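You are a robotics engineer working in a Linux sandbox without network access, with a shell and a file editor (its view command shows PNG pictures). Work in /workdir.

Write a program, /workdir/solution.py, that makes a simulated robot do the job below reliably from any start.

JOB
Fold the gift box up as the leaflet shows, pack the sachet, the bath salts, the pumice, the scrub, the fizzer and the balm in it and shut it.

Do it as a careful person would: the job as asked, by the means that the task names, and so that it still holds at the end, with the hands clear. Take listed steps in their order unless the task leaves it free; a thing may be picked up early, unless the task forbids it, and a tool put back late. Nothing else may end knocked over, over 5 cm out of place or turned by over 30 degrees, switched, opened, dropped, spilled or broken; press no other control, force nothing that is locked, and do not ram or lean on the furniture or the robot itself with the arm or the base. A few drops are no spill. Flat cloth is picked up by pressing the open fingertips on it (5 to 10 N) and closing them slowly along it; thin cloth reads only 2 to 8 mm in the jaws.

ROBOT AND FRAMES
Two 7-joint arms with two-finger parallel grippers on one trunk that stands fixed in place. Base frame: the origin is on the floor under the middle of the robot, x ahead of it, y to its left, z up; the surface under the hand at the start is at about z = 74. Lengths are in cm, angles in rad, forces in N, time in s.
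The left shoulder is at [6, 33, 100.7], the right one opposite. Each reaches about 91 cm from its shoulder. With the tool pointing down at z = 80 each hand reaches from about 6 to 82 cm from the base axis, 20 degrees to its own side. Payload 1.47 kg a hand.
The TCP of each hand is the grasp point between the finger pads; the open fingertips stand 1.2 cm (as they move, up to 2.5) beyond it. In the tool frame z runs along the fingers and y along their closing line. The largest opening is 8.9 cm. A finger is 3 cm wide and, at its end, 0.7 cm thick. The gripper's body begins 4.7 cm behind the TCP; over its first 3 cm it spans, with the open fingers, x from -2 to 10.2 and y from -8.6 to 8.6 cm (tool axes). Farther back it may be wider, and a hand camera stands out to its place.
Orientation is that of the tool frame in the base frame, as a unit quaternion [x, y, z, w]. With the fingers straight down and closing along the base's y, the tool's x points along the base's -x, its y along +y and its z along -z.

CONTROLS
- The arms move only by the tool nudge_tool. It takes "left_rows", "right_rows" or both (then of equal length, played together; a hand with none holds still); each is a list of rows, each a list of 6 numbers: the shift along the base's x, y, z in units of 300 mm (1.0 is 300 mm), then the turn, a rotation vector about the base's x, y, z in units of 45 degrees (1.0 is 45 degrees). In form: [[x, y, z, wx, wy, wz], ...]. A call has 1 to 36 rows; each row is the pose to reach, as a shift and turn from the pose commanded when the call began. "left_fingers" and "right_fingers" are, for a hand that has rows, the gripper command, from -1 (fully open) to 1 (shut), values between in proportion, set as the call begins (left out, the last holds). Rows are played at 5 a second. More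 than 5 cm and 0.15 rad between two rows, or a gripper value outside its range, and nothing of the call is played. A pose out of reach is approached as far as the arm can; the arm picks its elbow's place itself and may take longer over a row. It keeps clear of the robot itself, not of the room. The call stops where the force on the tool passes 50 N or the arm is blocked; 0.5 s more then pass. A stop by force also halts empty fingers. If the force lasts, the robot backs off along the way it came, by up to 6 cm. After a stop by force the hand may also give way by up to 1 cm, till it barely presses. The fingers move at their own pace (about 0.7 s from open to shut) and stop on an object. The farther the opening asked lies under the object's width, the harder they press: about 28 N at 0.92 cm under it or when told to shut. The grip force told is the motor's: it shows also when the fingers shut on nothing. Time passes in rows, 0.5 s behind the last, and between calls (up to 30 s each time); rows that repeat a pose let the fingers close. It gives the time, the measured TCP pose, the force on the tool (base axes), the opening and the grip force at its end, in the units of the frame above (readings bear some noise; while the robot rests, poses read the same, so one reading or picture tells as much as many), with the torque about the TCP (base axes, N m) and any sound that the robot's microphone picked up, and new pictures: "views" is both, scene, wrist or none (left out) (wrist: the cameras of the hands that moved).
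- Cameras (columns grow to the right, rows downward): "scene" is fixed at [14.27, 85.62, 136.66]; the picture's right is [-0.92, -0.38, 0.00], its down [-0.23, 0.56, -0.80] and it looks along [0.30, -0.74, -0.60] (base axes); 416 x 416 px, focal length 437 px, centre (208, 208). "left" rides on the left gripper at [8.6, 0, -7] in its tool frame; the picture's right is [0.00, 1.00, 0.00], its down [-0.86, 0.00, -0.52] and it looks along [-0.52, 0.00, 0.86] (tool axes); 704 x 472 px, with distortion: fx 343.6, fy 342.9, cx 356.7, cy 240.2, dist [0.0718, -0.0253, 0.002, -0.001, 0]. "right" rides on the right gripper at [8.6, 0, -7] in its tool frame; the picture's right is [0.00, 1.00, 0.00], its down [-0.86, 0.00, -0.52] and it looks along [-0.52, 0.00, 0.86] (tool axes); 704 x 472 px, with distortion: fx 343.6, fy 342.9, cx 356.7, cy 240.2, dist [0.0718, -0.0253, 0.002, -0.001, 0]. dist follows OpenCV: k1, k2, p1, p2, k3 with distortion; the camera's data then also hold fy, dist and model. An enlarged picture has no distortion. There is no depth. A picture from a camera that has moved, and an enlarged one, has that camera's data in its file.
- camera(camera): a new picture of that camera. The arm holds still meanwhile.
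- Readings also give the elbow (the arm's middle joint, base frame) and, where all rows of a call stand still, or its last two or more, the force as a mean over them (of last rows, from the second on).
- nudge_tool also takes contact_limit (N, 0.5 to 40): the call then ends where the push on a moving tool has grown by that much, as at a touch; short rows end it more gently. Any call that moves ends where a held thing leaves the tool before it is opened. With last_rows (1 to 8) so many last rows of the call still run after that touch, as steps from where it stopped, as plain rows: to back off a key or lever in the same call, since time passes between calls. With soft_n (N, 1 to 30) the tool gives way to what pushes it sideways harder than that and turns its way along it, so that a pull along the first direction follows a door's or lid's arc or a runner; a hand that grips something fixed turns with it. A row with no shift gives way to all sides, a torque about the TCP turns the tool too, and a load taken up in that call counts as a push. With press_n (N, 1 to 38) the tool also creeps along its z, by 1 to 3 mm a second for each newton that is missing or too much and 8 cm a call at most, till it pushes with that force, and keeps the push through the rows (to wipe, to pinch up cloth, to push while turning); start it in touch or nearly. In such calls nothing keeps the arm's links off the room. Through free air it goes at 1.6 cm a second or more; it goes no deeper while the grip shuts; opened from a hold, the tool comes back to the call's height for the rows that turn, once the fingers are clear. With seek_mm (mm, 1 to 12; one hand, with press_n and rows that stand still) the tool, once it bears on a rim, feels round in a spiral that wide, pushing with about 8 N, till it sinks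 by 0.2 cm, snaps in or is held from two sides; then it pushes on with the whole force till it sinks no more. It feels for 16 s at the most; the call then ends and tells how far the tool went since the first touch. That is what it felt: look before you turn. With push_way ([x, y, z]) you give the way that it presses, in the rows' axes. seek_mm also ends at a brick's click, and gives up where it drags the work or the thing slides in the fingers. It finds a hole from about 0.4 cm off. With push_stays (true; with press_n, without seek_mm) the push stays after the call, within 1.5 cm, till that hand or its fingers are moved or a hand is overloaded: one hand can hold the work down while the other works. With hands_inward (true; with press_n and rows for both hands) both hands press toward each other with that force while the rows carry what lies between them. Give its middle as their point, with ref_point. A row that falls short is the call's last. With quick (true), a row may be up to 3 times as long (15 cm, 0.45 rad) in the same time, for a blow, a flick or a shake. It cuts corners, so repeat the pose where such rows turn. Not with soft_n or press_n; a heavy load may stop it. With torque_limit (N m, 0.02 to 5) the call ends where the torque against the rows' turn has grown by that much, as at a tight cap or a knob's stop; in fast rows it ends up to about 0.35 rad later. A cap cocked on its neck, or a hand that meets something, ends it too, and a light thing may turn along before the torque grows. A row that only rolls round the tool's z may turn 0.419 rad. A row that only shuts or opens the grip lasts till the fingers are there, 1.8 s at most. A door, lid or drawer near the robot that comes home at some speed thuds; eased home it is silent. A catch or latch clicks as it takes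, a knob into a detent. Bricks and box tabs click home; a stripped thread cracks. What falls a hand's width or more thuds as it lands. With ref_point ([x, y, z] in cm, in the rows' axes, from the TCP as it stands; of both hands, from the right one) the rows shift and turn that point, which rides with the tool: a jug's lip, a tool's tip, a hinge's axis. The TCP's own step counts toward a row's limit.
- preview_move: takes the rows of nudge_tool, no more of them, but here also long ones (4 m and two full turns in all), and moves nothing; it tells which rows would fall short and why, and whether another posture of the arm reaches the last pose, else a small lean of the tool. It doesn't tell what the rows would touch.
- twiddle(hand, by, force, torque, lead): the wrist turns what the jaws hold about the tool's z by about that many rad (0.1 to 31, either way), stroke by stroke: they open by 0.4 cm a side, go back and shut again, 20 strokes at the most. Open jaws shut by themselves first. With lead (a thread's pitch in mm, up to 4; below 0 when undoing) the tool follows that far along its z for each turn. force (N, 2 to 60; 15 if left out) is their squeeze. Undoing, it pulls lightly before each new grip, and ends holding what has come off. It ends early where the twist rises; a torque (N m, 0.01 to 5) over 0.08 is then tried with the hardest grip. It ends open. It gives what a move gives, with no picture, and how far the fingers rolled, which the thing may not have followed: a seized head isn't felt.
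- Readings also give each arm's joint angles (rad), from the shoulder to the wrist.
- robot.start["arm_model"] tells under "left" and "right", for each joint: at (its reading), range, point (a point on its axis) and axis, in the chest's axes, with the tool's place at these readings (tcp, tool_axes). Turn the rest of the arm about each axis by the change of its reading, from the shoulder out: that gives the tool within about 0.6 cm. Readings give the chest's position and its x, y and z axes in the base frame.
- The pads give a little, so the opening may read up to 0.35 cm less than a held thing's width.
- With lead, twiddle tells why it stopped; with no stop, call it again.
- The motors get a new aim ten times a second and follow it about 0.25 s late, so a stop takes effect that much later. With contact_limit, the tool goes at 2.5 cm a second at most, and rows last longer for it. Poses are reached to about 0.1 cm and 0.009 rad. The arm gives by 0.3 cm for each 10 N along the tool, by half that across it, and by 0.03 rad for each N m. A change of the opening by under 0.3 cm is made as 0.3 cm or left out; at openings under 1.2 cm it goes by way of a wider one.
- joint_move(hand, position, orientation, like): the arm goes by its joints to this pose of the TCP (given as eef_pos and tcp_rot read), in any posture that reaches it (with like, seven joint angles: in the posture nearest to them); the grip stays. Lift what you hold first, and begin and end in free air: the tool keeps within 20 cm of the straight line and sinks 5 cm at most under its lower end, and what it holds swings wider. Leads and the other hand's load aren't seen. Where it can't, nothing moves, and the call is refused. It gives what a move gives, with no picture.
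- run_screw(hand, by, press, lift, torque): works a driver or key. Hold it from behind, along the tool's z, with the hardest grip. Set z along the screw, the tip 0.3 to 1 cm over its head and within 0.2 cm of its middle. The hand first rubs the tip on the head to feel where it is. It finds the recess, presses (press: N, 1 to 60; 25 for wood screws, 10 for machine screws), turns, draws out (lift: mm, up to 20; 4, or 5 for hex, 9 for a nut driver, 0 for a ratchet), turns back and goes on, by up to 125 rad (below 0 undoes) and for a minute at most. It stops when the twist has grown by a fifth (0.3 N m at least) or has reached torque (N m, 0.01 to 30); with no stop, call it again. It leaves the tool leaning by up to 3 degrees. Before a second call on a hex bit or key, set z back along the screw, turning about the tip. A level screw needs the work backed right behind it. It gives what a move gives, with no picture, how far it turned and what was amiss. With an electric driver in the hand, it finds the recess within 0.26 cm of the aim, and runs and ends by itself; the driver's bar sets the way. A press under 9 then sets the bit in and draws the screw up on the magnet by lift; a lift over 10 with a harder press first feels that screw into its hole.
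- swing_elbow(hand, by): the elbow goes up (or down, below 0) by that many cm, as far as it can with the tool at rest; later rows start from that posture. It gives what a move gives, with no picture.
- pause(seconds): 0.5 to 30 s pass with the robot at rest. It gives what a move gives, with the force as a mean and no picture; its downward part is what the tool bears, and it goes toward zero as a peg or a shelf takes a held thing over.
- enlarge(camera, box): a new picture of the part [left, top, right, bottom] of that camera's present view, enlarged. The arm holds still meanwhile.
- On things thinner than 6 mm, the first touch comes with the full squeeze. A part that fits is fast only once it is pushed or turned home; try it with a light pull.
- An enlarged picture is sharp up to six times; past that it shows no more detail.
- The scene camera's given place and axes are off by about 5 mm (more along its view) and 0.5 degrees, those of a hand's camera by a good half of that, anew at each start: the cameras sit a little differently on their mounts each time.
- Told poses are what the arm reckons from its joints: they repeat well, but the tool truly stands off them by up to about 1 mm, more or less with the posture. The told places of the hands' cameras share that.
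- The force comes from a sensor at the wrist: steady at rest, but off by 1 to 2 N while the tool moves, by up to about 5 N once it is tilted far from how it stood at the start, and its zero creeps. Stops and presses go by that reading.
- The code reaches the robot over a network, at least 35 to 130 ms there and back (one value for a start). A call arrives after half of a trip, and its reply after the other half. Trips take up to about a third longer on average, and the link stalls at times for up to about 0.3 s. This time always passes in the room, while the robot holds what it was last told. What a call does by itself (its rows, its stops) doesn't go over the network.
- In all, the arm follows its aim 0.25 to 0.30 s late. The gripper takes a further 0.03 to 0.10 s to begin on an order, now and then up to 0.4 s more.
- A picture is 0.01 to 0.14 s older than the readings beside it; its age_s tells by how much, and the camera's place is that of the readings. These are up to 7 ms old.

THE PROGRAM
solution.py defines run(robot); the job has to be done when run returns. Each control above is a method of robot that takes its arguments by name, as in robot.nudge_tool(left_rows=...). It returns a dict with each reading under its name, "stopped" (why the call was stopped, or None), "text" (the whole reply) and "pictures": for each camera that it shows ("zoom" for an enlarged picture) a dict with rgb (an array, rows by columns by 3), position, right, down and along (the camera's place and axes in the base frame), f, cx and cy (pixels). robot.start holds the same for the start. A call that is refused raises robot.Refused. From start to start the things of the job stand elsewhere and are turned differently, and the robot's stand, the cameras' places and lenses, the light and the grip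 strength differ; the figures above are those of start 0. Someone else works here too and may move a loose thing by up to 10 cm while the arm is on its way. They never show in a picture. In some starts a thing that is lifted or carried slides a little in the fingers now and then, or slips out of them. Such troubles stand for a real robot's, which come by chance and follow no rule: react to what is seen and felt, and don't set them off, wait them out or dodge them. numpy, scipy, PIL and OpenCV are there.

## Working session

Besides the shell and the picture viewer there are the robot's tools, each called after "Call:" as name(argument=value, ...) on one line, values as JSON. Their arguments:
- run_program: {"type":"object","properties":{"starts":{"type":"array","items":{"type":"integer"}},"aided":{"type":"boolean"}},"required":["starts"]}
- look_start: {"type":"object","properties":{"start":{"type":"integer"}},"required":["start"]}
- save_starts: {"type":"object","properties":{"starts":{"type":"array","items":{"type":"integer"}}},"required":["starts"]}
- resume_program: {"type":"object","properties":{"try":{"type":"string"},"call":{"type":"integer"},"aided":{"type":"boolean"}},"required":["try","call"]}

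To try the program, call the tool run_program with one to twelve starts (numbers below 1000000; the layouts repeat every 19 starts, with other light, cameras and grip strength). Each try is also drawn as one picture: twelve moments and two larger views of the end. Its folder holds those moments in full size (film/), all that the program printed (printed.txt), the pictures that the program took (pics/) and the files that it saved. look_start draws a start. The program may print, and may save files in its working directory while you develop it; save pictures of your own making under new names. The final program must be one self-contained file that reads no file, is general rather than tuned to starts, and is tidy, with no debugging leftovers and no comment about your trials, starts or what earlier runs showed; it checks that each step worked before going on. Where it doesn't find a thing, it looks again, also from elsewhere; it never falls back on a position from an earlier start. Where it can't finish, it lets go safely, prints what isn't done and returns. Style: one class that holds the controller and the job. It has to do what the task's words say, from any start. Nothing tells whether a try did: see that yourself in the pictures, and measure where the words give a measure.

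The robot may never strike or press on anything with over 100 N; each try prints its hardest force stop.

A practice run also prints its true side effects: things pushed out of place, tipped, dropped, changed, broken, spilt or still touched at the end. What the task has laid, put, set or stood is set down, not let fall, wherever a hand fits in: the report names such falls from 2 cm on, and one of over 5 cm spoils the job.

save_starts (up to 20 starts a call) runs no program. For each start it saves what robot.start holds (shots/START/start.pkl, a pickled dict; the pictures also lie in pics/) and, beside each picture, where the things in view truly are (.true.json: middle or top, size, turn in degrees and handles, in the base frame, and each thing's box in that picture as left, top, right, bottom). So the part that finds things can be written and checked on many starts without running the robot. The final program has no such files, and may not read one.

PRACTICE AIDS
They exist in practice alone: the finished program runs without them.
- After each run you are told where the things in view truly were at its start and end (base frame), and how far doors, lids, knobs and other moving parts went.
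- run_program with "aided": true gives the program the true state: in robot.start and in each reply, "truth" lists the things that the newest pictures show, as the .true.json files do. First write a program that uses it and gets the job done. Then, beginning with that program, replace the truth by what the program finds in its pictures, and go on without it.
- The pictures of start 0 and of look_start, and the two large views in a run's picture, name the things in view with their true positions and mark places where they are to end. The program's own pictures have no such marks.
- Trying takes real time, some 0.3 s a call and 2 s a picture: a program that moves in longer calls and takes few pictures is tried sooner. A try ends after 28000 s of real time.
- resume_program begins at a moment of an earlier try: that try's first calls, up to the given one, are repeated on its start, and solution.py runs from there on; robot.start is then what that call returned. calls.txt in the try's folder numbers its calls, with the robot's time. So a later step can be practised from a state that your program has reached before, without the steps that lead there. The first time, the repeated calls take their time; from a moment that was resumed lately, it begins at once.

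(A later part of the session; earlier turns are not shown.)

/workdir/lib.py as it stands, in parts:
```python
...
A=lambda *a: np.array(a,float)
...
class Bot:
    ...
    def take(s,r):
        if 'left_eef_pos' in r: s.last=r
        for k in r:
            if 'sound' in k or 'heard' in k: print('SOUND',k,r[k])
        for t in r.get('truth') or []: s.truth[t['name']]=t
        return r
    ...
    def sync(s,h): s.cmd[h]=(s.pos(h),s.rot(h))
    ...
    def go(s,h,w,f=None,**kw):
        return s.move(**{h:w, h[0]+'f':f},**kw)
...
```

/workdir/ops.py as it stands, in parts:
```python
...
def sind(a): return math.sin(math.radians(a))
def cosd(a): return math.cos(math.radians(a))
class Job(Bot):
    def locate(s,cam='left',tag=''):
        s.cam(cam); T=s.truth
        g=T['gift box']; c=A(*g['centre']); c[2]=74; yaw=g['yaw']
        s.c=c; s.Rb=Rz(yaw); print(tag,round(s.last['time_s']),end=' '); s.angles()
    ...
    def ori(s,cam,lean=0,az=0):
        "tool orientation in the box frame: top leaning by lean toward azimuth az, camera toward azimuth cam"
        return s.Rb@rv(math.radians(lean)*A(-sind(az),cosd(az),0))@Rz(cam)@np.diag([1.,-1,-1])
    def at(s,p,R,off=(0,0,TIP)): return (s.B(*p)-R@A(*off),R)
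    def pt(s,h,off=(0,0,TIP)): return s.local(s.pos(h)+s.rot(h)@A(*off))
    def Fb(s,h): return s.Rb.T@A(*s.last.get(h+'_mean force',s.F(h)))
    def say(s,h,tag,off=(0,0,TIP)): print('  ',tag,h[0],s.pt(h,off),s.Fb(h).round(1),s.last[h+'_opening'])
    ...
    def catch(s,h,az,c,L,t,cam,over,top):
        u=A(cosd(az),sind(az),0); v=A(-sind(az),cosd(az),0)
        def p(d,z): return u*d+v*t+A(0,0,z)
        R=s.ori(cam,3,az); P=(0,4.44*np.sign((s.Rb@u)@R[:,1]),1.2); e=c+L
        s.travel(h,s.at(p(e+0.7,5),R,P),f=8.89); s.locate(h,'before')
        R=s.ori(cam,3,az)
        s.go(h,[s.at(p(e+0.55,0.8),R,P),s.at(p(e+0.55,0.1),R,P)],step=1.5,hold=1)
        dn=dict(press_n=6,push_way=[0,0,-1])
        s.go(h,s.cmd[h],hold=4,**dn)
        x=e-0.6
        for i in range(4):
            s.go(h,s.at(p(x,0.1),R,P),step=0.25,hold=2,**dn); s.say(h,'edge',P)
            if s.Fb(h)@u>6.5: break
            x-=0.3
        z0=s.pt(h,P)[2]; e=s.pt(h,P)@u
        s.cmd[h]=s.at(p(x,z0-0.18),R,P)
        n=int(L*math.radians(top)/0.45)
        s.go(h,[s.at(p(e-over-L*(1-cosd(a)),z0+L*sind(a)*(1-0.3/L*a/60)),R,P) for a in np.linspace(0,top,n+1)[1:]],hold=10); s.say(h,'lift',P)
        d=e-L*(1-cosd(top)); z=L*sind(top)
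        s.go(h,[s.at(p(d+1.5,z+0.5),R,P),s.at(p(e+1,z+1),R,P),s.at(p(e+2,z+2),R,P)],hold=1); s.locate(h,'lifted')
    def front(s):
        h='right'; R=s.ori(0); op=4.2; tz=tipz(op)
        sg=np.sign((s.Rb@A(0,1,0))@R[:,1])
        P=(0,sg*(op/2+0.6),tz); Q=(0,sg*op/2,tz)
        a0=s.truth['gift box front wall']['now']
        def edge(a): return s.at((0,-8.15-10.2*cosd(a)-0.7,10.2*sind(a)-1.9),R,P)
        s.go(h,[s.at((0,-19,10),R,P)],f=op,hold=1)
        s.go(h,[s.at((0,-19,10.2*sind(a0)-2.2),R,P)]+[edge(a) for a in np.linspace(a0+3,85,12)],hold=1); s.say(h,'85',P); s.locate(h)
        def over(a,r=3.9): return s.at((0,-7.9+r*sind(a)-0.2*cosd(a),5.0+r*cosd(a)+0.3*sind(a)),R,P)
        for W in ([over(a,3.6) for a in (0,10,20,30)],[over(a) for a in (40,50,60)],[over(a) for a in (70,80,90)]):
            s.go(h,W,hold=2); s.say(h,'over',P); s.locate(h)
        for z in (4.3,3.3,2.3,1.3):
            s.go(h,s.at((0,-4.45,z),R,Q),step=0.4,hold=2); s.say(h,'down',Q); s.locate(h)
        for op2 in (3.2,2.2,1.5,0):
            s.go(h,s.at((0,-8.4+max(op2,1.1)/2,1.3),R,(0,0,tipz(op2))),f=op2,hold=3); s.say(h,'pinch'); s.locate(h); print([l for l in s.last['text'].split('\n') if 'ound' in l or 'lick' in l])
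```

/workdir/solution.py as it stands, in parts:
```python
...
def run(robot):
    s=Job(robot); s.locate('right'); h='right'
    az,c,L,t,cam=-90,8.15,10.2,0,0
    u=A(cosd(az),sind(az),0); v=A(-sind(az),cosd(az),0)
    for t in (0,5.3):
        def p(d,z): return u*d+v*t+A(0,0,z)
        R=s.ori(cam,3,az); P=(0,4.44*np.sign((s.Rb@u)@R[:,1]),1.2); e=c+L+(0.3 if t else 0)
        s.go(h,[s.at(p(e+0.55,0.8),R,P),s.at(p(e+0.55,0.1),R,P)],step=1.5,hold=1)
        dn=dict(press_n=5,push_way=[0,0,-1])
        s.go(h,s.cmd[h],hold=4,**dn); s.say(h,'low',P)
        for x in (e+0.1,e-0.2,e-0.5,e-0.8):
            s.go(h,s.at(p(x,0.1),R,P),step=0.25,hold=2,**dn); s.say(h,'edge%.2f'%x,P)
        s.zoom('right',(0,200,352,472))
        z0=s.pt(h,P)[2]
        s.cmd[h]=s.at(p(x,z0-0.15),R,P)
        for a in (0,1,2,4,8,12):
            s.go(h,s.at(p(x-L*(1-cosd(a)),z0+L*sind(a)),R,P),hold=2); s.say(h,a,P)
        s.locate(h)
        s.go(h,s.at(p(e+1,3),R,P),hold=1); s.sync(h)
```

Call:
resume_program(try="024_start18", call=89, aided=true)

```text
start 18: the program ran to its end; ended at 249 s after 31 calls; force stops 0; side effects: gift box is still touched; picture: runs/025_start18/film.png
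truly, at the start (base frame, cm): gift box middle [42.1, 22.1, 74.1], turned 5.0 degrees; sachet middle [61.7, -12.1, 75.6], turned -85.0 degrees; gift box inside top [42.1, 22.3, 74.3], turned 5.0 degrees; bath salts middle [44.2, -20.8, 75.7], turned -94.0 degrees; pumice middle [52.9, -12.0, 75.5], turned -89.0 degrees; scrub middle [44.1, -12.2, 75.6], turned -97.0 degrees; fizzer middle [61.8, -20.8, 75.6], turned -89.0 degrees; balm middle [53.0, -20.8, 75.4], turned -79.0 degrees; gift box front wall middle [43.1, 11.6, 74.1], turned to -0.0 degrees (shut 90.0, open 0.0); gift box wall top middle [43.3, 8.9, 74.1], turned to -0.0 degrees (shut 90.0, open 0.0); gift box left side middle [30.1, 21.0, 74.1], turned to 0.0 degrees (shut 90.0, open 0.0); gift box right side middle [54.1, 23.2, 74.1], turned to 0.0 degrees (shut 90.0, open 0.0); gift box inner wall middle [43.6, 6.2, 74.1], turned to 0.0 degrees (shut 90.0, open 0.0); gift box back wall middle [41.1, 32.7, 74.1], turned to -0.0 degrees (shut 90.0, open 0.0); gift box left front ear middle [31.1, 10.3, 74.1], turned to -0.0 degrees (shut 90.0, open 0.0); gift box right front ear middle [55.1, 12.5, 74.1], turned to -0.0 degrees (shut 90.0, open 0.0)
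truly, at the end (base frame, cm): gift box middle [39.8, 22.7, 74.1], turned 2.0 degrees; sachet middle [61.7, -12.1, 75.6], turned -85.0 degrees; gift box inside top [39.8, 22.9, 74.3], turned 2.0 degrees; fizzer middle [61.8, -20.8, 75.6], turned -89.0 degrees; gift box back wall middle [39.4, 33.3, 74.2], turned to 0.0 degrees (shut 90.0, open 0.0); gift box inner wall middle [40.3, 6.7, 74.2], turned to 0.6 degrees (shut 90.0, open 0.0); gift box wall top middle [40.2, 9.4, 74.2], turned to 0.4 degrees (shut 90.0, open 0.0); gift box right front ear middle [47.6, 15.3, 77.3], turned to 91.8 degrees (shut 90.0, open 0.0); gift box front wall middle [40.1, 12.2, 74.1], turned to -0.0 degrees (shut 90.0, open 0.0); gift box right back ear middle [47.3, 30.8, 77.3], turned to 91.5 degrees (shut 90.0, open 0.0); gift box left back ear middle [31.7, 30.2, 77.2], turned to 92.1 degrees (shut 90.0, open 0.0); gift box right side middle [50.2, 23.1, 76.5], turned to 72.3 degrees (shut 90.0, open 0.0); gift box left side middle [29.4, 22.4, 76.5], turned to 72.9 degrees (shut 90.0, open 0.0); gift box left front ear middle [32.5, 14.7, 77.3], turned to 91.6 degrees (shut 90.0, open 0.0); gift box lid middle [39.0, 43.3, 74.2], turned to -0.0 degrees (shut 90.0, open 0.0); gift box right lid wing middle [50.1, 44.0, 74.2], turned to 0.0 degrees (shut 90.0, open 0.0)
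truly, parts that move: gift box front wall turns from 90 (shut) to 0 (open) degrees: -0 at the start, -0 to 6.8 on the way, -0 at the end; gift box wall top turns from 90 (shut) to 0 (open) degrees: -0 at the start, -0 to 5.6 on the way, 0.4 at the end; gift box left side turns from 90 (shut) to 0 (open) degrees: 0 at the start, 0 to 72.9 on the way, 72.9 at the end; gift box right side turns from 90 (shut) to 0 (open) degrees: 0 at the start, 0 to 72.3 on the way, 72.3 at the end; gift box inner wall turns from 90 (shut) to 0 (open) degrees: 0 at the start, 0 to 5 on the way, 0.6 at the end; gift box back wall turns from 90 (shut) to 0 (open) degrees: -0 at the start, -0 to -0 on the way, 0 at the end; gift box left front ear turns from 90 (shut) to 0 (open) degrees: -0 at the start, -0 to 91.7 on the way, 91.6 at the end; gift box right front ear turns from 90 (shut) to 0 (open) degrees: -0 at the start, -0 to 97.9 on the way, 91.8 at the end
 213   ANG lbe:92 lfe:91 ls:72 rbe:91 rfe:91 rs:72 [39.5, 22.6, 74.1] 2.0 0
   low r [ -0.05 -18.95   0.02] [-1.  -0.1  4.2] 8.93
   edge18.45 r [  0.05 -18.66   0.06] [-0.9 -3.1  5.3] 8.88
   edge18.15 r [  0.1  -18.4    0.07] [-0.1 -2.9  4.8] 8.88
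   edge17.85 r [  0.1  -18.16   0.06] [-0.3 -3.8  5.4] 8.93
   edge17.55 r [  0.11 -18.14   0.07] [-0.9 -8.3  5.9] 8.93
   0 r [  0.11 -18.12   0.07] [-0.2 -7.6  2.9] 8.93
   1 r [  0.14 -18.1    0.12] [ 0.3 -6.8  0. ] 8.88
   2 r [  0.13 -18.11   0.24] [ 0.6 -6.9 -0.2] 8.88
   4 r [  0.13 -18.1    0.66] [ 0.4 -7.   0.2] 8.88
   8 r [  0.12 -17.97   1.42] [ 1.  -5.6  0.4] 8.88
   12 r [  0.12 -17.84   2.04] [ 1.2 -5.8  0. ] 8.88
 230   ANG fw:6 iw:4 lbe:92 lfe:91 ls:72 rbe:91 rfe:91 rs:72 wt:5 [39.7, 22.7, 74.1] 2.0 0
   low r [  5.35 -19.23   0.07] [-0.7 -0.7  4.3] 8.88
   edge18.75 r [  5.43 -18.9    0.06] [-0.3 -2.2  4.2] 8.88
   edge18.45 r [  5.42 -18.61   0.05] [-0.8 -2.9  5.6] 8.93
   edge18.15 r [  5.43 -18.51   0.05] [-0.2 -5.   5.7] 8.93
   edge17.85 r [  5.44 -18.49   0.06] [-1.1 -8.5  5.8] 8.93
   0 r [  5.45 -18.48   0.05] [-0.4 -7.9  3. ] 8.88
   1 r [  5.48 -18.47   0.11] [ 0.3 -7.   0.6] 8.88
   2 r [  5.49 -18.44   0.33] [ 0.5 -6.9  0.1] 8.88
   4 r [  5.51 -18.45   0.6 ] [ 0.7 -6.9  0.3] 8.88
   8 r [  5.49 -18.32   1.38] [ 1.3 -6.1  0. ] 8.88
   12 r [  5.53 -18.16   2.1 ] [ 1.  -6.5  0.8] 8.88
 248   ANG fw:6 iw:5 lbe:92 lfe:91 ls:72 rbe:91 rfe:91 rs:72 wt:5 [39.8, 22.7, 74.1] 2.0 0
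```

```bash
cd /workdir; cat > e9.py <<'EOF'
def run(robot):
    s=Job(robot); s.locate('right'); h='right'
    az,c,L,t,cam=-90,8.15,10.2,0,0
    u=A(cosd(az),sind(az),0); v=A(-sind(az),cosd(az),0)
    for pn,ov,zs in ((6,0.6,[.45,.9,1.35,1.8]),(6,0.6,[0,0,.1,.25,.5,.9,1.35,1.8]),(6,0.8,[.45,.9,1.35,1.8]),(6,0.6,[.45,.9,1.35,1.8]),(3,0.6,[.45,.9,1.35,1.8]),(3,0.6,[0,0,.1,.25,.5,.9,1.35,1.8]),(9,0.8,[0,0,.1,.25,.5,.9,1.35,1.8]),(6,0.5,[0,0,.1,.25,.5,.9,1.35,1.8])):
        def p(d,z): return u*d+v*t+A(0,0,z)
        R=s.ori(cam,3,az); P=(0,4.44*np.sign((s.Rb@u)@R[:,1]),1.2); e=c+L
        s.go(h,[s.at(p(e+0.55,0.8),R,P),s.at(p(e+0.55,0.1),R,P)],step=1.5,hold=1)
        dn=dict(press_n=pn,push_way=[0,0,-1])
        s.go(h,s.cmd[h],hold=4,**dn)
        x=e-ov
        s.go(h,s.at(p(x,0.1),R,P),step=0.25,hold=2,**dn); s.say(h,'edge',P)
        z0=s.pt(h,P)[2]; e=s.pt(h,P)@u
        s.cmd[h]=s.at(p(x,z0-0.03*pn),R,P)
        s.go(h,[s.at(p(e-0.5-z*z/2/L,z0+z),R,P) for z in zs],hold=2); s.say(h,(pn,ov,len(zs)),P)
        s.go(h,s.at(p(e+1,3),R,P),hold=1); s.sync(h); s.locate(h)
EOF
cat lib.py ops.py e9.py > solution.py
```

```text
(no output)
```

Call:
resume_program(try="024_start18", call=89, aided=true)

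```text
start 18: the program ran to its end; ended at 281 s after 49 calls; force stops 0; side effects: gift box is still touched; picture: runs/026_start18/film.png
truly, at the start (base frame, cm): gift box middle [42.1, 22.1, 74.1], turned 5.0 degrees; sachet middle [61.7, -12.1, 75.6], turned -85.0 degrees; gift box inside top [42.1, 22.3, 74.3], turned 5.0 degrees; bath salts middle [44.2, -20.8, 75.7], turned -94.0 degrees; pumice middle [52.9, -12.0, 75.5], turned -89.0 degrees; scrub middle [44.1, -12.2, 75.6], turned -97.0 degrees; fizzer middle [61.8, -20.8, 75.6], turned -89.0 degrees; balm middle [53.0, -20.8, 75.4], turned -79.0 degrees; gift box front wall middle [43.1, 11.6, 74.1], turned to -0.0 degrees (shut 90.0, open 0.0); gift box wall top middle [43.3, 8.9, 74.1], turned to -0.0 degrees (shut 90.0, open 0.0); gift box left side middle [30.1, 21.0, 74.1], turned to 0.0 degrees (shut 90.0, open 0.0); gift box right side middle [54.1, 23.2, 74.1], turned to 0.0 degrees (shut 90.0, open 0.0); gift box inner wall middle [43.6, 6.2, 74.1], turned to 0.0 degrees (shut 90.0, open 0.0); gift box back wall middle [41.1, 32.7, 74.1], turned to -0.0 degrees (shut 90.0, open 0.0); gift box left front ear middle [31.1, 10.3, 74.1], turned to -0.0 degrees (shut 90.0, open 0.0); gift box right front ear middle [55.1, 12.5, 74.1], turned to -0.0 degrees (shut 90.0, open 0.0)
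truly, at the end (base frame, cm): gift box middle [39.8, 22.7, 74.1], turned 2.0 degrees; sachet middle [61.7, -12.1, 75.6], turned -85.0 degrees; gift box inside top [39.8, 22.9, 74.3], turned 2.0 degrees; pumice middle [52.9, -12.0, 75.5], turned -89.0 degrees; fizzer middle [61.8, -20.8, 75.6], turned -89.0 degrees; gift box inner wall middle [40.3, 6.7, 74.2], turned to 0.9 degrees (shut 90.0, open 0.0); gift box wall top middle [40.2, 9.4, 74.2], turned to 0.7 degrees (shut 90.0, open 0.0); gift box front wall middle [40.1, 12.1, 74.1], turned to -0.0 degrees (shut 90.0, open 0.0); gift box back wall middle [39.5, 33.3, 74.2], turned to 0.0 degrees (shut 90.0, open 0.0); gift box right back ear middle [47.4, 30.7, 77.3], turned to 91.5 degrees (shut 90.0, open 0.0); gift box left back ear middle [31.8, 30.2, 77.2], turned to 92.1 degrees (shut 90.0, open 0.0); gift box left front ear middle [32.5, 14.8, 77.3], turned to 91.6 degrees (shut 90.0, open 0.0); gift box right front ear middle [47.6, 15.2, 77.3], turned to 91.7 degrees (shut 90.0, open 0.0); gift box right side middle [50.2, 23.0, 76.5], turned to 72.3 degrees (shut 90.0, open 0.0); gift box left side middle [29.5, 22.4, 76.5], turned to 72.9 degrees (shut 90.0, open 0.0); gift box lid middle [39.2, 43.3, 74.2], turned to -0.0 degrees (shut 90.0, open 0.0)
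truly, parts that move: gift box front wall turns from 90 (shut) to 0 (open) degrees: -0 at the start, -0 to 6.4 on the way, -0 at the end; gift box wall top turns from 90 (shut) to 0 (open) degrees: -0 at the start, -0 to 4.5 on the way, 0.7 at the end; gift box left side turns from 90 (shut) to 0 (open) degrees: 0 at the start, 0 to 72.9 on the way, 72.9 at the end; gift box right side turns from 90 (shut) to 0 (open) degrees: 0 at the start, 0 to 72.3 on the way, 72.3 at the end; gift box inner wall turns from 90 (shut) to 0 (open) degrees: 0 at the start, 0 to 3.9 on the way, 0.9 at the end; gift box back wall turns from 90 (shut) to 0 (open) degrees: -0 at the start, -0 to -0 on the way, 0 at the end; gift box left front ear turns from 90 (shut) to 0 (open) degrees: -0 at the start, -0 to 91.6 on the way, 91.6 at the end; gift box right front ear turns from 90 (shut) to 0 (open) degrees: -0 at the start, -0 to 91.7 on the way, 91.7 at the end
 213   ANG lbe:92 lfe:91 ls:72 rbe:91 rfe:91 rs:72 [39.5, 22.6, 74.1] 2.0 0
   edge r [  0.14 -18.12   0.06] [-0.1 -5.6  6.5] 8.93
   (6, 0.6, 4) r [  0.14 -17.98   1.61] [ 1.1 -5.9  0.2] 8.88
 221   ANG iw:0 lbe:92 lfe:91 ls:72 rbe:91 rfe:91 rs:72 wt:0 [39.6, 22.6, 74.1] 2.0 0
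   edge r [  0.18 -18.13   0.06] [ 0.2 -7.1  6.7] 8.93
   (6, 0.6, 8) r [  0.16 -17.98   1.65] [ 1.  -6.3  0.2] 8.88
 230   ANG iw:0 lbe:92 lfe:91 ls:72 rbe:91 rfe:91 rs:72 wt:0 [39.7, 22.6, 74.1] 2.0 0
   edge r [  0.01 -18.12   0.05] [-0.7 -9.4  7. ] 8.93
   (6, 0.8, 4) r [  0.03 -17.94   1.71] [ 1.1 -5.8  0.2] 8.88
 238   ANG iw:0 lbe:92 lfe:91 ls:72 rbe:91 rfe:91 rs:72 wt:0 [39.7, 22.7, 74.1] 2.0 0
   edge r [  0.15 -18.2    0.04] [-1.4 -8.   7. ] 8.93
   (6, 0.6, 4) r [  0.12 -18.07   1.59] [ 1.3 -6.3 -0.1] 8.88
 246   ANG iw:0 lbe:92 lfe:91 ls:72 rbe:91 rfe:91 rs:72 wt:0 [39.7, 22.7, 74.1] 2.0 0
   edge r [  0.06 -18.21   0.07] [-1.  -7.2  4.5] 8.93
   (3, 0.6, 4) r [  0.04 -18.01   1.71] [ 0.4 -5.5  0.3] 8.88
 254   ANG iw:0 lbe:92 lfe:91 ls:72 rbe:91 rfe:91 rs:72 wt:0 [39.8, 22.7, 74.1] 2.0 0
   edge r [  0.03 -18.2    0.06] [-0.8 -6.7  4.2] 8.93
   (3, 0.6, 8) r [  0.07 -17.99   1.72] [ 0.6 -6.5  0.2] 8.88
 263   ANG iw:0 lbe:92 lfe:91 ls:72 rbe:91 rfe:91 rs:72 wt:0 [39.8, 22.7, 74.1] 2.0 0
   edge r [  0.21 -18.18   0.05] [ -2.5 -12.   10.4] 8.93
   (9, 0.8, 8) r [  0.2  -18.03   1.59] [ 2.3 -5.3 -0.3] 8.88
 272   ANG iw:1 lbe:92 lfe:91 ls:72 rbe:91 rfe:91 rs:72 wt:0 [39.8, 22.7, 74.1] 2.0 0
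   edge r [  0.09 -18.18   0.06] [-0.7 -6.7  6.7] 8.93
   (6, 0.5, 8) r [  0.08 -18.     1.62] [ 0.9 -6.3  0.4] 8.88
 281   ANG iw:0 lbe:92 lfe:91 ls:72 rbe:91 rfe:91 rs:72 wt:0 [39.8, 22.7, 74.1] 2.0 0
```

```bash
cd /workdir; cat > e9.py <<'EOF'
def run(robot):
    s=Job(robot); s.locate('right'); h='right'
    az,c,L,t,cam=-90,8.15,10.2,0,0
    u=A(cosd(az),sind(az),0); v=A(-sind(az),cosd(az),0)
    def p(d,z): return u*d+v*t+A(0,0,z)
    R=s.ori(cam,3,az); P=(0,4.44*np.sign((s.Rb@u)@R[:,1]),1.2)
    s.say(h,'start',P)
    for dz in (0,0.1,0.1,0.1,0.1,0.2,0.4,0.4):
        s.take(robot.nudge_tool(right_rows=[[0,0,dz/30,0,0,0]]*3)); s.say(h,dz,P)
    s.locate(h)
EOF
cat lib.py ops.py e9.py > solution.py
```

```text
(no output)
```

Call:
resume_program(try="024_start18", call=93, aided=true)

```text
start 18: the program ran to its end; ended at 228 s after 10 calls; force stops 0; side effects: gift box is still touched; gift box inner is still touched; picture: runs/027_start18/film.png
truly, at the start (base frame, cm): gift box middle [42.1, 22.1, 74.1], turned 5.0 degrees; sachet middle [61.7, -12.1, 75.6], turned -85.0 degrees; gift box inside top [42.1, 22.3, 74.3], turned 5.0 degrees; bath salts middle [44.2, -20.8, 75.7], turned -94.0 degrees; pumice middle [52.9, -12.0, 75.5], turned -89.0 degrees; scrub middle [44.1, -12.2, 75.6], turned -97.0 degrees; fizzer middle [61.8, -20.8, 75.6], turned -89.0 degrees; balm middle [53.0, -20.8, 75.4], turned -79.0 degrees; gift box front wall middle [43.1, 11.6, 74.1], turned to -0.0 degrees (shut 90.0, open 0.0); gift box wall top middle [43.3, 8.9, 74.1], turned to -0.0 degrees (shut 90.0, open 0.0); gift box left side middle [30.1, 21.0, 74.1], turned to 0.0 degrees (shut 90.0, open 0.0); gift box right side middle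 [54.1, 23.2, 74.1], turned to 0.0 degrees (shut 90.0, open 0.0); gift box inner wall middle [43.6, 6.2, 74.1], turned to 0.0 degrees (shut 90.0, open 0.0); gift box back wall middle [41.1, 32.7, 74.1], turned to -0.0 degrees (shut 90.0, open 0.0); gift box left front ear middle [31.1, 10.3, 74.1], turned to -0.0 degrees (shut 90.0, open 0.0); gift box right front ear middle [55.1, 12.5, 74.1], turned to -0.0 degrees (shut 90.0, open 0.0)
truly, at the end (base frame, cm): gift box middle [39.6, 22.7, 74.1], turned 2.0 degrees; sachet middle [61.7, -12.1, 75.6], turned -85.0 degrees; gift box inside top [39.6, 22.8, 74.3], turned 2.0 degrees; pumice middle [52.9, -12.0, 75.5], turned -89.0 degrees; fizzer middle [61.8, -20.8, 75.6], turned -89.0 degrees; gift box wall top middle [40.1, 9.4, 74.5], turned to 2.3 degrees (shut 90.0, open 0.0); gift box inner wall middle [40.2, 6.7, 74.9], turned to 1.9 degrees (shut 90.0, open 0.0); gift box front wall middle [40.0, 12.1, 74.3], turned to 4.1 degrees (shut 90.0, open 0.0); gift box back wall middle [39.3, 33.2, 74.2], turned to 0.0 degrees (shut 90.0, open 0.0); gift box right back ear middle [47.2, 30.7, 77.3], turned to 91.6 degrees (shut 90.0, open 0.0); gift box left back ear middle [31.6, 30.1, 77.2], turned to 92.1 degrees (shut 90.0, open 0.0); gift box left front ear middle [32.4, 14.7, 77.3], turned to 91.6 degrees (shut 90.0, open 0.0); gift box right front ear middle [47.5, 15.2, 77.3], turned to 91.7 degrees (shut 90.0, open 0.0); gift box right side middle [50.0, 23.0, 76.5], turned to 72.3 degrees (shut 90.0, open 0.0); gift box left side middle [29.3, 22.3, 76.5], turned to 72.9 degrees (shut 90.0, open 0.0); gift box lid middle [38.9, 43.3, 74.2], turned to -0.0 degrees (shut 90.0, open 0.0)
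truly, parts that move: gift box front wall turns from 90 (shut) to 0 (open) degrees: -0 at the start, -0 to 4.1 on the way, 4.1 at the end; gift box wall top turns from 90 (shut) to 0 (open) degrees: -0 at the start, -0 to 2.3 on the way, 2.3 at the end; gift box left side turns from 90 (shut) to 0 (open) degrees: 0 at the start, 0 to 72.9 on the way, 72.9 at the end; gift box right side turns from 90 (shut) to 0 (open) degrees: 0 at the start, 0 to 72.3 on the way, 72.3 at the end; gift box inner wall turns from 90 (shut) to 0 (open) degrees: 0 at the start, 0 to 1.9 on the way, 1.9 at the end; gift box back wall turns from 90 (shut) to 0 (open) degrees: -0 at the start, -0 to -0 on the way, 0 at the end; gift box left front ear turns from 90 (shut) to 0 (open) degrees: -0 at the start, -0 to 91.6 on the way, 91.6 at the end; gift box right front ear turns from 90 (shut) to 0 (open) degrees: -0 at the start, -0 to 91.7 on the way, 91.7 at the end
 218   ANG lbe:92 lfe:91 ls:72 rbe:91 rfe:91 rs:72 [39.6, 22.6, 74.1] 2.0 0
   start r [  0.02 -18.14   0.06] [-1.3 -7.3  6.9] 8.93
   0 r [  0.02 -18.14   0.06] [-1.3 -7.3  6.9] 8.93
   0.1 r [  0.01 -18.14   0.06] [-0.2 -6.7  5.6] 8.93
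   0.1 r [  0.02 -18.14   0.06] [ 0.8 -5.8  3.1] 8.93
   0.1 r [  0.01 -18.13   0.07] [ 1.2 -3.8  0.9] 8.88
   0.1 r [  0.01 -18.13   0.07] [ 1.2 -3.8  0.9] 8.88
   0.2 r [  0.03 -18.13   0.22] [ 1.6 -3.6 -0. ] 8.88
   0.4 r [  0.01 -18.1    0.7 ] [ 0.9 -4.5 -0.2] 8.88
   0.4 r [ -0.   -18.04   1.12] [ 1.4 -3.4 -0.1] 8.88
 228   ANG fw:4 iw:1 lbe:92 lfe:91 ls:72 rbe:91 rfe:91 rs:72 wt:2 [39.6, 22.7, 74.1] 2.0 0
```

```bash
cd /workdir; python3 - <<'EOF'
s=open('ops.py').read()
a=s.index("        s.go(h,[s.at(p(e+0.55,0.8),R,P)"); b=s.index("        d=e-L*(1-cosd(top))")
s=s[:a]+"""        dn=dict(press_n=5,push_way=[0,0,-1])
        for attempt in range(4):
            e=c+L
            s.go(h,[s.at(p(e+0.55,0.8),R,P),s.at(p(e+0.55,0.1),R,P)],step=1.5,hold=1)
            s.go(h,s.cmd[h],hold=4,**dn)
            x=e-0.8
            for i in range(4):
                s.go(h,s.at(p(x,0.1),R,P),step=0.25,hold=2,**dn); s.say(h,'edge',P)
                if s.Fb(h)@u>7: break
                x-=0.3
            z0=s.pt(h,P)[2]; e=s.pt(h,P)@u
            s.cmd[h]=s.at(p(x,z0-0.15),R,P)
            def arc(z): return s.at(p(e-over-L+math.sqrt(L*L-z*z),z0+z*(1-0.3/L*z/L)),R,P)
            s.go(h,[arc(z) for z in (0,0,0.1,0.25,0.5,0.8,1.1,1.4)],hold=2); s.say(h,'up',P)
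            if s.Fb(h)@u>2: break
            s.go(h,s.at(p(e+1,2),R,P),hold=1); s.sync(h)
        a0=math.degrees(math.asin(1.4/L)); n=int(L*math.radians(top-a0)/0.45)
        s.go(h,[arc(L*sind(a)) for a in np.linspace(a0,top,n+1)[1:]],hold=10); s.say(h,'lift',P)
"""+s[b:]
open('ops.py','w').write(s)
EOF
cat > e8.py <<'EOF'
def run(robot):
    s=Job(robot); s.locate('left')
    s.catch('right',-90,8.15,10.2,0,0,0.6,60)
    s.front()
    s.locate('scene')
EOF
cat lib.py ops.py e8.py > solution.py
```

```text
(no output)
```

Call:
resume_program(try="024_start18", call=89, aided=true)

```text
start 18: the program crashed; ended at 234 s after 12 calls; force stops 1, the hardest at 58 N; side effects: gift box is still touched; picture: runs/028_start18/film.png
truly, at the start (base frame, cm): gift box middle [42.1, 22.1, 74.1], turned 5.0 degrees; sachet middle [61.7, -12.1, 75.6], turned -85.0 degrees; gift box inside top [42.1, 22.3, 74.3], turned 5.0 degrees; bath salts middle [44.2, -20.8, 75.7], turned -94.0 degrees; pumice middle [52.9, -12.0, 75.5], turned -89.0 degrees; scrub middle [44.1, -12.2, 75.6], turned -97.0 degrees; fizzer middle [61.8, -20.8, 75.6], turned -89.0 degrees; balm middle [53.0, -20.8, 75.4], turned -79.0 degrees; gift box front wall middle [43.1, 11.6, 74.1], turned to -0.0 degrees (shut 90.0, open 0.0); gift box wall top middle [43.3, 8.9, 74.1], turned to -0.0 degrees (shut 90.0, open 0.0); gift box left side middle [30.1, 21.0, 74.1], turned to 0.0 degrees (shut 90.0, open 0.0); gift box right side middle [54.1, 23.2, 74.1], turned to 0.0 degrees (shut 90.0, open 0.0); gift box inner wall middle [43.6, 6.2, 74.1], turned to 0.0 degrees (shut 90.0, open 0.0); gift box back wall middle [41.1, 32.7, 74.1], turned to -0.0 degrees (shut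 90.0, open 0.0); gift box left front ear middle [31.1, 10.3, 74.1], turned to -0.0 degrees (shut 90.0, open 0.0); gift box right front ear middle [55.1, 12.5, 74.1], turned to -0.0 degrees (shut 90.0, open 0.0)
truly, at the end (base frame, cm): gift box middle [39.7, 22.6, 74.1], turned 2.0 degrees; sachet middle [61.7, -12.1, 75.6], turned -85.0 degrees; gift box inside top [39.7, 22.8, 74.3], turned 2.0 degrees; pumice middle [52.9, -12.0, 75.5], turned -89.0 degrees; fizzer middle [61.8, -20.8, 75.6], turned -89.0 degrees; balm middle [53.0, -20.8, 75.4], turned -79.0 degrees; gift box inner wall middle [40.3, 6.7, 74.2], turned to -0.2 degrees (shut 90.0, open 0.0); gift box back wall middle [39.3, 33.2, 74.2], turned to 0.0 degrees (shut 90.0, open 0.0); gift box right back ear middle [47.2, 30.7, 77.3], turned to 91.5 degrees (shut 90.0, open 0.0); gift box left back ear middle [31.7, 30.1, 77.2], turned to 92.1 degrees (shut 90.0, open 0.0); gift box wall top middle [40.2, 9.3, 74.2], turned to -0.4 degrees (shut 90.0, open 0.0); gift box right side middle [50.1, 23.0, 76.5], turned to 72.3 degrees (shut 90.0, open 0.0); gift box front wall middle [40.1, 12.1, 74.2], turned to 0.4 degrees (shut 90.0, open 0.0); gift box left side middle [29.3, 22.3, 76.5], turned to 72.9 degrees (shut 90.0, open 0.0); gift box left front ear middle [32.4, 14.6, 77.3], turned to 91.6 degrees (shut 90.0, open 0.0); gift box lid middle [39.0, 43.3, 74.2], turned to -0.0 degrees (shut 90.0, open 0.0)
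truly, parts that move: gift box front wall turns from 90 (shut) to 0 (open) degrees: -0 at the start, -0 to 4.1 on the way, 0.4 at the end; gift box wall top turns from 90 (shut) to 0 (open) degrees: -0 at the start, -0.4 to 3.3 on the way, -0.4 at the end; gift box left side turns from 90 (shut) to 0 (open) degrees: 0 at the start, 0 to 72.9 on the way, 72.9 at the end; gift box right side turns from 90 (shut) to 0 (open) degrees: 0 at the start, 0 to 72.3 on the way, 72.3 at the end; gift box inner wall turns from 90 (shut) to 0 (open) degrees: 0 at the start, -0.2 to 2.9 on the way, -0.2 at the end; gift box back wall turns from 90 (shut) to 0 (open) degrees: -0 at the start, -0 to -0 on the way, 0 at the end; gift box left front ear turns from 90 (shut) to 0 (open) degrees: -0 at the start, -0 to 91.6 on the way, 91.6 at the end; gift box right front ear turns from 90 (shut) to 0 (open) degrees: -0 at the start, -0 to 91.7 on the way, 91.7 at the end
 213   ANG lbe:92 lfe:91 rbe:91 rfe:91 [39.5, 22.6, 74.1] 2.0 0
before 214   ANG lbe:92 lfe:91 ls:72 rbe:91 rfe:91 rs:72 [39.6, 22.6, 74.1] 2.0 0
   edge r [  0.12 -18.13   0.03] [-1.1 -8.9  6.3] 8.93
   up r [  0.11 -18.02   1.31] [ 1.1 -6.5 -0.2] 8.88
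   lift r [ -0.04 -12.48   8.71] [-0.1  0.2 -0.2] 8.88
lifted 231   ANG fw:0 iw:0 lbe:92 lfe:91 ls:72 rbe:91 rfe:91 rs:72 wt:0 [39.7, 22.7, 74.1] 2.0 0
Traceback (most recent call last):
  File "solution.py", line 266, in run
    s.front()
    ~~~~~~~^^
  File "solution.py", line 255, in front
    s.go(h,[s.at((0,-19,10.2*sind(a0)-2.2),R,P)]+[edge(a) for a in np.linspace(a0+3,85,12)],hold=1); s.say(h,'85',P); s.locate(h)
    ~~~~^^^^^^^^^^^^^^^^^^^^^^^^^^^^^^^^^^^^^^^^^^^^^^^^^^^^^^^^^^^^^^^^^^^^^^^^^^^^^^^^^^^^^^^^^^^
  File "solution.py", line 71, in go
    return s.move(**{h:w, h[0]+'f':f},**kw)
           ~~~~~~^^^^^^^^^^^^^^^^^^^^^^^^^^
  File "solution.py", line 60, in move
    if 'contact_limit' not in a or 'changed by' not in r['stopped']: raise RuntimeError(r['stopped'])
                                                                     ^^^^^^^^^^^^^^^^^^^^^^^^^^^^^^^^
RuntimeError: stopped in row 6 (right hand): the force on the tool passed its limit at 58 N (the readings are from after the stop); the commanded pose is now the measured one
```

```bash
cd /workdir; python3 - <<'EOF'
s=open('ops.py').read()
s=s.replace("""        s.go(h,[arc(L*sind(a)) for a in np.linspace(a0,top,n+1)[1:]],hold=10); s.say(h,'lift',P)
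""","""        W=[arc(L*sind(a)) for a in np.linspace(a0,top,n+1)[1:]]
        for i in range(0,n,4):
            s.go(h,W[i:i+4],hold=2); s.say(h,'lift',P); print(s.last[h+'_joint angles'])
""")
open('ops.py','w').write(s)
EOF
cat > e8.py <<'EOF'
def run(robot):
    s=Job(robot); s.locate('left')
    s.catch('right',-90,8.15,10.2,0,0,0.6,60)
    if s.truth['gift box front wall']['now']>15: s.front()
    s.locate('scene')
EOF
cat lib.py ops.py e8.py > solution.py
```

```text
(no output)
```

Call:
resume_program(try="024_start18", call=89, aided=true)

```text
start 18: the program ran to its end; ended at 234 s after 15 calls; force stops 0; side effects: gift box is still touched; picture: runs/029_start18/film.png
truly, at the start (base frame, cm): gift box middle [42.1, 22.1, 74.1], turned 5.0 degrees; sachet middle [61.7, -12.1, 75.6], turned -85.0 degrees; gift box inside top [42.1, 22.3, 74.3], turned 5.0 degrees; bath salts middle [44.2, -20.8, 75.7], turned -94.0 degrees; pumice middle [52.9, -12.0, 75.5], turned -89.0 degrees; scrub middle [44.1, -12.2, 75.6], turned -97.0 degrees; fizzer middle [61.8, -20.8, 75.6], turned -89.0 degrees; balm middle [53.0, -20.8, 75.4], turned -79.0 degrees; gift box front wall middle [43.1, 11.6, 74.1], turned to -0.0 degrees (shut 90.0, open 0.0); gift box wall top middle [43.3, 8.9, 74.1], turned to -0.0 degrees (shut 90.0, open 0.0); gift box left side middle [30.1, 21.0, 74.1], turned to 0.0 degrees (shut 90.0, open 0.0); gift box right side middle [54.1, 23.2, 74.1], turned to 0.0 degrees (shut 90.0, open 0.0); gift box inner wall middle [43.6, 6.2, 74.1], turned to 0.0 degrees (shut 90.0, open 0.0); gift box back wall middle [41.1, 32.7, 74.1], turned to -0.0 degrees (shut 90.0, open 0.0); gift box left front ear middle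 [31.1, 10.3, 74.1], turned to -0.0 degrees (shut 90.0, open 0.0); gift box right front ear middle [55.1, 12.5, 74.1], turned to -0.0 degrees (shut 90.0, open 0.0)
truly, at the end (base frame, cm): gift box middle [39.7, 22.7, 74.1], turned 2.0 degrees; sachet middle [61.7, -12.1, 75.6], turned -85.0 degrees; gift box inside top [39.7, 22.8, 74.3], turned 2.0 degrees; pumice middle [52.9, -12.0, 75.5], turned -89.0 degrees; scrub middle [44.1, -12.2, 75.6], turned -97.0 degrees; gift box back wall middle [39.3, 33.2, 74.2], turned to 0.0 degrees (shut 90.0, open 0.0); gift box right back ear middle [47.2, 30.7, 77.3], turned to 91.5 degrees (shut 90.0, open 0.0); gift box left back ear middle [31.7, 30.1, 77.2], turned to 92.1 degrees (shut 90.0, open 0.0); gift box right side middle [50.1, 23.0, 76.5], turned to 72.3 degrees (shut 90.0, open 0.0); gift box left side middle [29.3, 22.3, 76.5], turned to 72.9 degrees (shut 90.0, open 0.0); gift box inner wall middle [40.3, 6.7, 74.2], turned to -0.5 degrees (shut 90.0, open 0.0); gift box wall top middle [40.2, 9.4, 74.2], turned to -0.4 degrees (shut 90.0, open 0.0); gift box front wall middle [40.1, 12.1, 74.2], turned to 0.4 degrees (shut 90.0, open 0.0); gift box left front ear middle [32.4, 14.7, 77.3], turned to 91.6 degrees (shut 90.0, open 0.0); gift box right front ear middle [47.6, 15.2, 77.3], turned to 91.7 degrees (shut 90.0, open 0.0); gift box lid middle [39.0, 43.3, 74.2], turned to -0.0 degrees (shut 90.0, open 0.0)
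truly, parts that move: gift box front wall turns from 90 (shut) to 0 (open) degrees: -0 at the start, -0 to 10.2 on the way, 0.4 at the end; gift box wall top turns from 90 (shut) to 0 (open) degrees: -0 at the start, -0.4 to 8.4 on the way, -0.4 at the end; gift box left side turns from 90 (shut) to 0 (open) degrees: 0 at the start, 0 to 72.9 on the way, 72.9 at the end; gift box right side turns from 90 (shut) to 0 (open) degrees: 0 at the start, 0 to 72.3 on the way, 72.3 at the end; gift box inner wall turns from 90 (shut) to 0 (open) degrees: 0 at the start, -0.5 to 7.6 on the way, -0.5 at the end; gift box back wall turns from 90 (shut) to 0 (open) degrees: -0 at the start, -0 to -0 on the way, 0 at the end; gift box left front ear turns from 90 (shut) to 0 (open) degrees: -0 at the start, -0 to 91.6 on the way, 91.6 at the end; gift box right front ear turns from 90 (shut) to 0 (open) degrees: -0 at the start, -0 to 91.7 on the way, 91.7 at the end
 213   ANG lbe:92 lfe:91 rbe:91 rfe:91 [39.5, 22.6, 74.1] 2.0 0
before 214   ANG lbe:92 lfe:91 ls:72 rbe:91 rfe:91 rs:72 [39.6, 22.6, 74.1] 2.0 0
   edge r [  0.1  -18.13   0.03] [-1.3 -9.   6.1] 8.93
   up r [  0.1  -18.01   1.3 ] [ 1.  -6.9 -0.1] 8.88
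   lift r [  0.1  -17.5    3.17] [ 0.2 -6.   0.4] 8.88
[0.527, 0.517, 0.38, 1.957, -0.244, 0.682, 1.014]
   lift r [ -0.07 -16.32   4.87] [-0.1  0.4  0.2] 8.88
[0.534, 0.501, 0.394, 1.925, -0.229, 0.723, 1.014]
   lift r [ -0.01 -15.27   6.38] [0.  0.2 0.1] 8.85
[0.546, 0.496, 0.401, 1.881, -0.22, 0.77, 1.019]
   lift r [ -0.05 -14.     7.67] [0.5 0.3 0.2] 8.88
[0.565, 0.503, 0.405, 1.831, -0.216, 0.815, 1.031]
   lift r [ -0.02 -12.51   8.74] [-0.   0.2 -0.2] 8.88
[0.59, 0.522, 0.407, 1.765, -0.218, 0.86, 1.047]
lifted 233   ANG fw:0 iw:0 lbe:92 lfe:91 ls:72 rbe:91 rfe:91 rs:72 wt:0 [39.7, 22.7, 74.1] 2.0 0
 233   ANG fw:0 iw:0 lbe:92 lfe:91 ls:72 rbe:91 rfe:91 rs:72 wt:0 [39.7, 22.7, 74.1] 2.0 0
```

```bash
cd /workdir; python3 - <<'EOF'
s=open('ops.py').read()
s=s.replace("""        for i in range(0,n,4):
            s.go(h,W[i:i+4],hold=2); s.say(h,'lift',P); print(s.last[h+'_joint angles'])
""","""        s.go(h,W,hold=12); s.say(h,'lift',P)
""")
a=s.index("        a0=s.truth['gift box front wall']['now']"); b=s.index("        def over(a,r=3.9)")
s=s[:a]+"""        a1,a2,a3=[s.truth['gift box '+n]['now'] for n in ('front wall','wall top','inner wall')]
        E=sum(l*A(cosd(a),sind(a)) for l,a in ((4.8,a1),(0.7,a1+a2),(4.7,a1+a2+a3)))
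        L=np.linalg.norm(E)-0.25; a0=math.degrees(math.atan2(E[1],E[0])); print(L,a0)
        def edge(a): return s.at((0,-8.15-L*cosd(a)-0.7+0.4,L*sind(a)-1.6),R,P)
        s.go(h,[s.at((0,-19.5,8),R,P)],f=op,hold=1)
        s.go(h,[s.at((0,-19.3,0.4),R,P)]+[edge(a) for a in np.linspace(max(a0,12),40,6)],hold=2); s.say(h,'40',P); s.locate(h)
        s.go(h,[edge(a) for a in np.linspace(45,70,6)],hold=2); s.say(h,'70',P); s.locate(h)
        s.go(h,[edge(a) for a in np.linspace(75,100,6)],hold=2); s.say(h,'100',P); s.locate(h)
"""+s[b:]
s=s.replace("[over(a,3.6) for a in (0,10,20,30)]","[over(a,3.6) for a in (30,)]")
open('ops.py','w').write(s)
EOF
cat > e8.py <<'EOF'
def run(robot):
    s=Job(robot); s.locate('left')
    s.catch('right',-90,13.3,5.05,0,0,0.9,60)
    if s.truth['gift box inner wall']['now']>5: s.front()
    s.locate('scene')
EOF
cat lib.py ops.py e8.py > solution.py
```

```text
(no output)
```

Call:
resume_program(try="024_start18", call=89, aided=true)

```text
start 18: the program ran to its end; ended at 257 s after 40 calls; force stops 0; side effects: gift box is still touched; gift box front is still touched; gift box inner is still touched; picture: runs/030_start18/film.png
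truly, at the start (base frame, cm): gift box middle [42.1, 22.1, 74.1], turned 5.0 degrees; sachet middle [61.7, -12.1, 75.6], turned -85.0 degrees; gift box inside top [42.1, 22.3, 74.3], turned 5.0 degrees; bath salts middle [44.2, -20.8, 75.7], turned -94.0 degrees; pumice middle [52.9, -12.0, 75.5], turned -89.0 degrees; scrub middle [44.1, -12.2, 75.6], turned -97.0 degrees; fizzer middle [61.8, -20.8, 75.6], turned -89.0 degrees; balm middle [53.0, -20.8, 75.4], turned -79.0 degrees; gift box front wall middle [43.1, 11.6, 74.1], turned to -0.0 degrees (shut 90.0, open 0.0); gift box wall top middle [43.3, 8.9, 74.1], turned to -0.0 degrees (shut 90.0, open 0.0); gift box left side middle [30.1, 21.0, 74.1], turned to 0.0 degrees (shut 90.0, open 0.0); gift box right side middle [54.1, 23.2, 74.1], turned to 0.0 degrees (shut 90.0, open 0.0); gift box inner wall middle [43.6, 6.2, 74.1], turned to 0.0 degrees (shut 90.0, open 0.0); gift box back wall middle [41.1, 32.7, 74.1], turned to -0.0 degrees (shut 90.0, open 0.0); gift box left front ear middle [31.1, 10.3, 74.1], turned to -0.0 degrees (shut 90.0, open 0.0); gift box right front ear middle [55.1, 12.5, 74.1], turned to -0.0 degrees (shut 90.0, open 0.0)
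truly, at the end (base frame, cm): gift box middle [39.8, 23.0, 74.1], turned 2.0 degrees; sachet middle [61.7, -12.1, 75.6], turned -85.0 degrees; gift box inside top [39.8, 23.1, 74.3], turned 2.0 degrees; fizzer middle [61.8, -20.8, 75.6], turned -89.0 degrees; gift box front wall middle [40.1, 14.4, 76.5], turned to 80.9 degrees (shut 90.0, open 0.0); gift box inner wall middle [40.0, 17.0, 78.4], turned to 29.7 degrees (shut 90.0, open 0.0); gift box wall top middle [40.1, 14.4, 79.0], turned to 85.0 degrees (shut 90.0, open 0.0); gift box back wall middle [39.5, 33.5, 74.1], turned to 0.0 degrees (shut 90.0, open 0.0); gift box left front ear middle [33.4, 14.9, 76.5], turned to 89.3 degrees (shut 90.0, open 0.0); gift box right back ear middle [46.5, 30.9, 76.5], turned to 91.4 degrees (shut 90.0, open 0.0); gift box left back ear middle [32.7, 30.5, 76.5], turned to 92.0 degrees (shut 90.0, open 0.0); gift box right side middle [49.4, 23.3, 76.6], turned to 91.0 degrees (shut 90.0, open 0.0); gift box left side middle [30.2, 22.6, 76.6], turned to 91.0 degrees (shut 90.0, open 0.0); gift box lid middle [39.2, 43.6, 74.2], turned to -0.0 degrees (shut 90.0, open 0.0); gift box right lid wing middle [50.2, 44.2, 74.2], turned to 0.0 degrees (shut 90.0, open 0.0); gift box left lid wing middle [28.1, 43.5, 74.2], turned to 0.0 degrees (shut 90.0, open 0.0)
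truly, parts that move: gift box front wall turns from 90 (shut) to 0 (open) degrees: -0 at the start, -0 to 94.8 on the way, 80.9 at the end; gift box wall top turns from 90 (shut) to 0 (open) degrees: -0 at the start, -0 to 85 on the way, 85 at the end; gift box left side turns from 90 (shut) to 0 (open) degrees: 0 at the start, 0 to 91.2 on the way, 91 at the end; gift box right side turns from 90 (shut) to 0 (open) degrees: 0 at the start, 0 to 91.2 on the way, 91 at the end; gift box inner wall turns from 90 (shut) to 0 (open) degrees: 0 at the start, 0 to 31.3 on the way, 29.7 at the end; gift box back wall turns from 90 (shut) to 0 (open) degrees: -0 at the start, -0 to -0 on the way, 0 at the end; gift box left front ear turns from 90 (shut) to 0 (open) degrees: -0 at the start, -0 to 123.9 on the way, 89.3 at the end; gift box right front ear turns from 90 (shut) to 0 (open) degrees: -0 at the start, -0 to 91.7 on the way, 91.7 at the end
   0.03] [-1.3 -9.   6.1] 8.93
   up r [  0.14 -17.93   1.23] [  0.1 -11.3   0.6] 8.93
   lift r [  0.21 -15.16   4.53] [-0.6 -8.3  7.4] 8.93
lifted 229   ANG iw:6 lbe:92 lfe:91 ls:72 rbe:91 rfe:91 rs:72 wt:17 [39.8, 23.0, 74.1] 2.0 0
9.751012317279793 11.929133269151892
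   40 r [ -0.06 -16.01   4.73] [-0.2 -2.2 -0.2] 4.2
 233   ANG fw:16 iw:15 lbe:92 lfe:91 ls:72 rbe:91 rfe:91 rs:72 wt:34 [39.8, 23.0, 74.1] 2.0 0
   70 r [ -0.06 -11.8    7.64] [-0.2 -1.9  0.1] 4.2
 236   ANG fw:46 iw:15 lbe:92 lfe:91 ls:72 rbe:91 rfe:91 rs:72 wt:35 [39.8, 23.0, 74.1] 2.0 0
   100 r [-0.03 -6.81  8.09] [-0.1 -1.7  0.7] 4.2
 238   ANG fw:83 iw:13 lbe:92 lfe:91 ls:72 rbe:91 rfe:91 rs:72 wt:31 [39.8, 23.0, 74.1] 2.0 0
   over r [-0.05 -6.31  8.35] [-0.  -1.   0.6] 4.2
 239   ANG fw:86 iw:13 lbe:92 lfe:91 ls:72 rbe:91 rfe:91 rs:72 wt:29 [39.8, 23.0, 74.1] 2.0 0
   over r [-0.03 -4.47  7.54] [-0.6 -0.5  3.6] 4.23
 241   ANG fw:94 iw:15 lbe:92 lfe:106 ls:73 rbe:91 rfe:91 rs:73 wt:34 [39.8, 23.0, 74.1] 2.0 0
   over r [-0.05 -3.43  6.2 ] [-0.2  2.2  9.5] 4.37
 243   ANG fw:94 iw:22 lbe:92 lfe:115 ls:76 rbe:91 rfe:91 rs:76 wt:47 [39.8, 23.0, 74.1] 2.0 0
   down r [-0.01 -3.75  5.41] [-0.1  4.5 11.2] 4.45
 244   ANG fw:93 iw:27 lbe:92 lfe:118 ls:80 rbe:91 rfe:91 rs:80 wt:53 [39.8, 23.0, 74.1] 2.0 0
   down r [-0.02 -3.56  5.21] [-2.9  1.5 22.2] 4.45
 246   ANG fw:93 iw:28 lbe:92 lfe:118 ls:81 rbe:91 rfe:91 rs:81 wt:54 [39.8, 23.0, 74.1] 2.0 0
SHORT right 2.29 0.01 [0.677, 0.661, 0.36, 1.63, -0.278, 0.89, 1.107]
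   down r [ 0.15 -3.85  4.54] [-6.6 -4.9 36.2] 4.73
 248   ANG fw:93 iw:26 lbe:92 lfe:123 ls:81 rbe:91 rfe:91 rs:81 wt:56 [39.8, 23.0, 74.1] 2.0 0
   down r [ 0.25 -4.64  0.92] [-1.8 -6.3 26.1] 4.76
 251   ANG fw:91 iw:31 lbe:92 lfe:108 ls:85 rbe:91 rfe:91 rs:85 wt:61 [39.8, 23.0, 74.1] 2.0 0
   pinch r [ 0.25 -6.82  0.83] [-0.1 -1.4 22.3] 4.68
 252   ANG fw:89 iw:30 lbe:92 lfe:106 ls:86 rbe:91 rfe:91 rs:85 wt:64 [39.8, 23.0, 74.1] 2.0 0
[]
   pinch r [ 0.24 -7.37  0.42] [ 1.4  1.8 18.1] 4.73
 254   ANG fw:81 iw:30 lbe:92 lfe:93 ls:91 rbe:91 rfe:91 rs:91 wt:84 [39.8, 23.0, 74.1] 2.0 0
[]
   pinch r [ 0.21 -7.44  0.43] [ 3.1  5.9 13.4] 4.56
 256   ANG fw:81 iw:29 lbe:92 lfe:89 ls:91 rbe:91 rfe:91 rs:91 wt:85 [39.8, 23.0, 74.1] 2.0 0
[]
   pinch r [ 0.21 -7.46  0.43] [ 4.9  9.5 12.2] 4.56
 257   ANG fw:80 iw:29 lbe:92 lfe:89 ls:91 rbe:91 rfe:91 rs:91 wt:85 [39.8, 23.0, 74.1] 2.0 0
[]
 257   ANG fw:80 iw:29 lbe:92 lfe:89 ls:91 rbe:91 rfe:91 rs:91 wt:85 [39.8, 23.0, 74.1] 2.0 0
```

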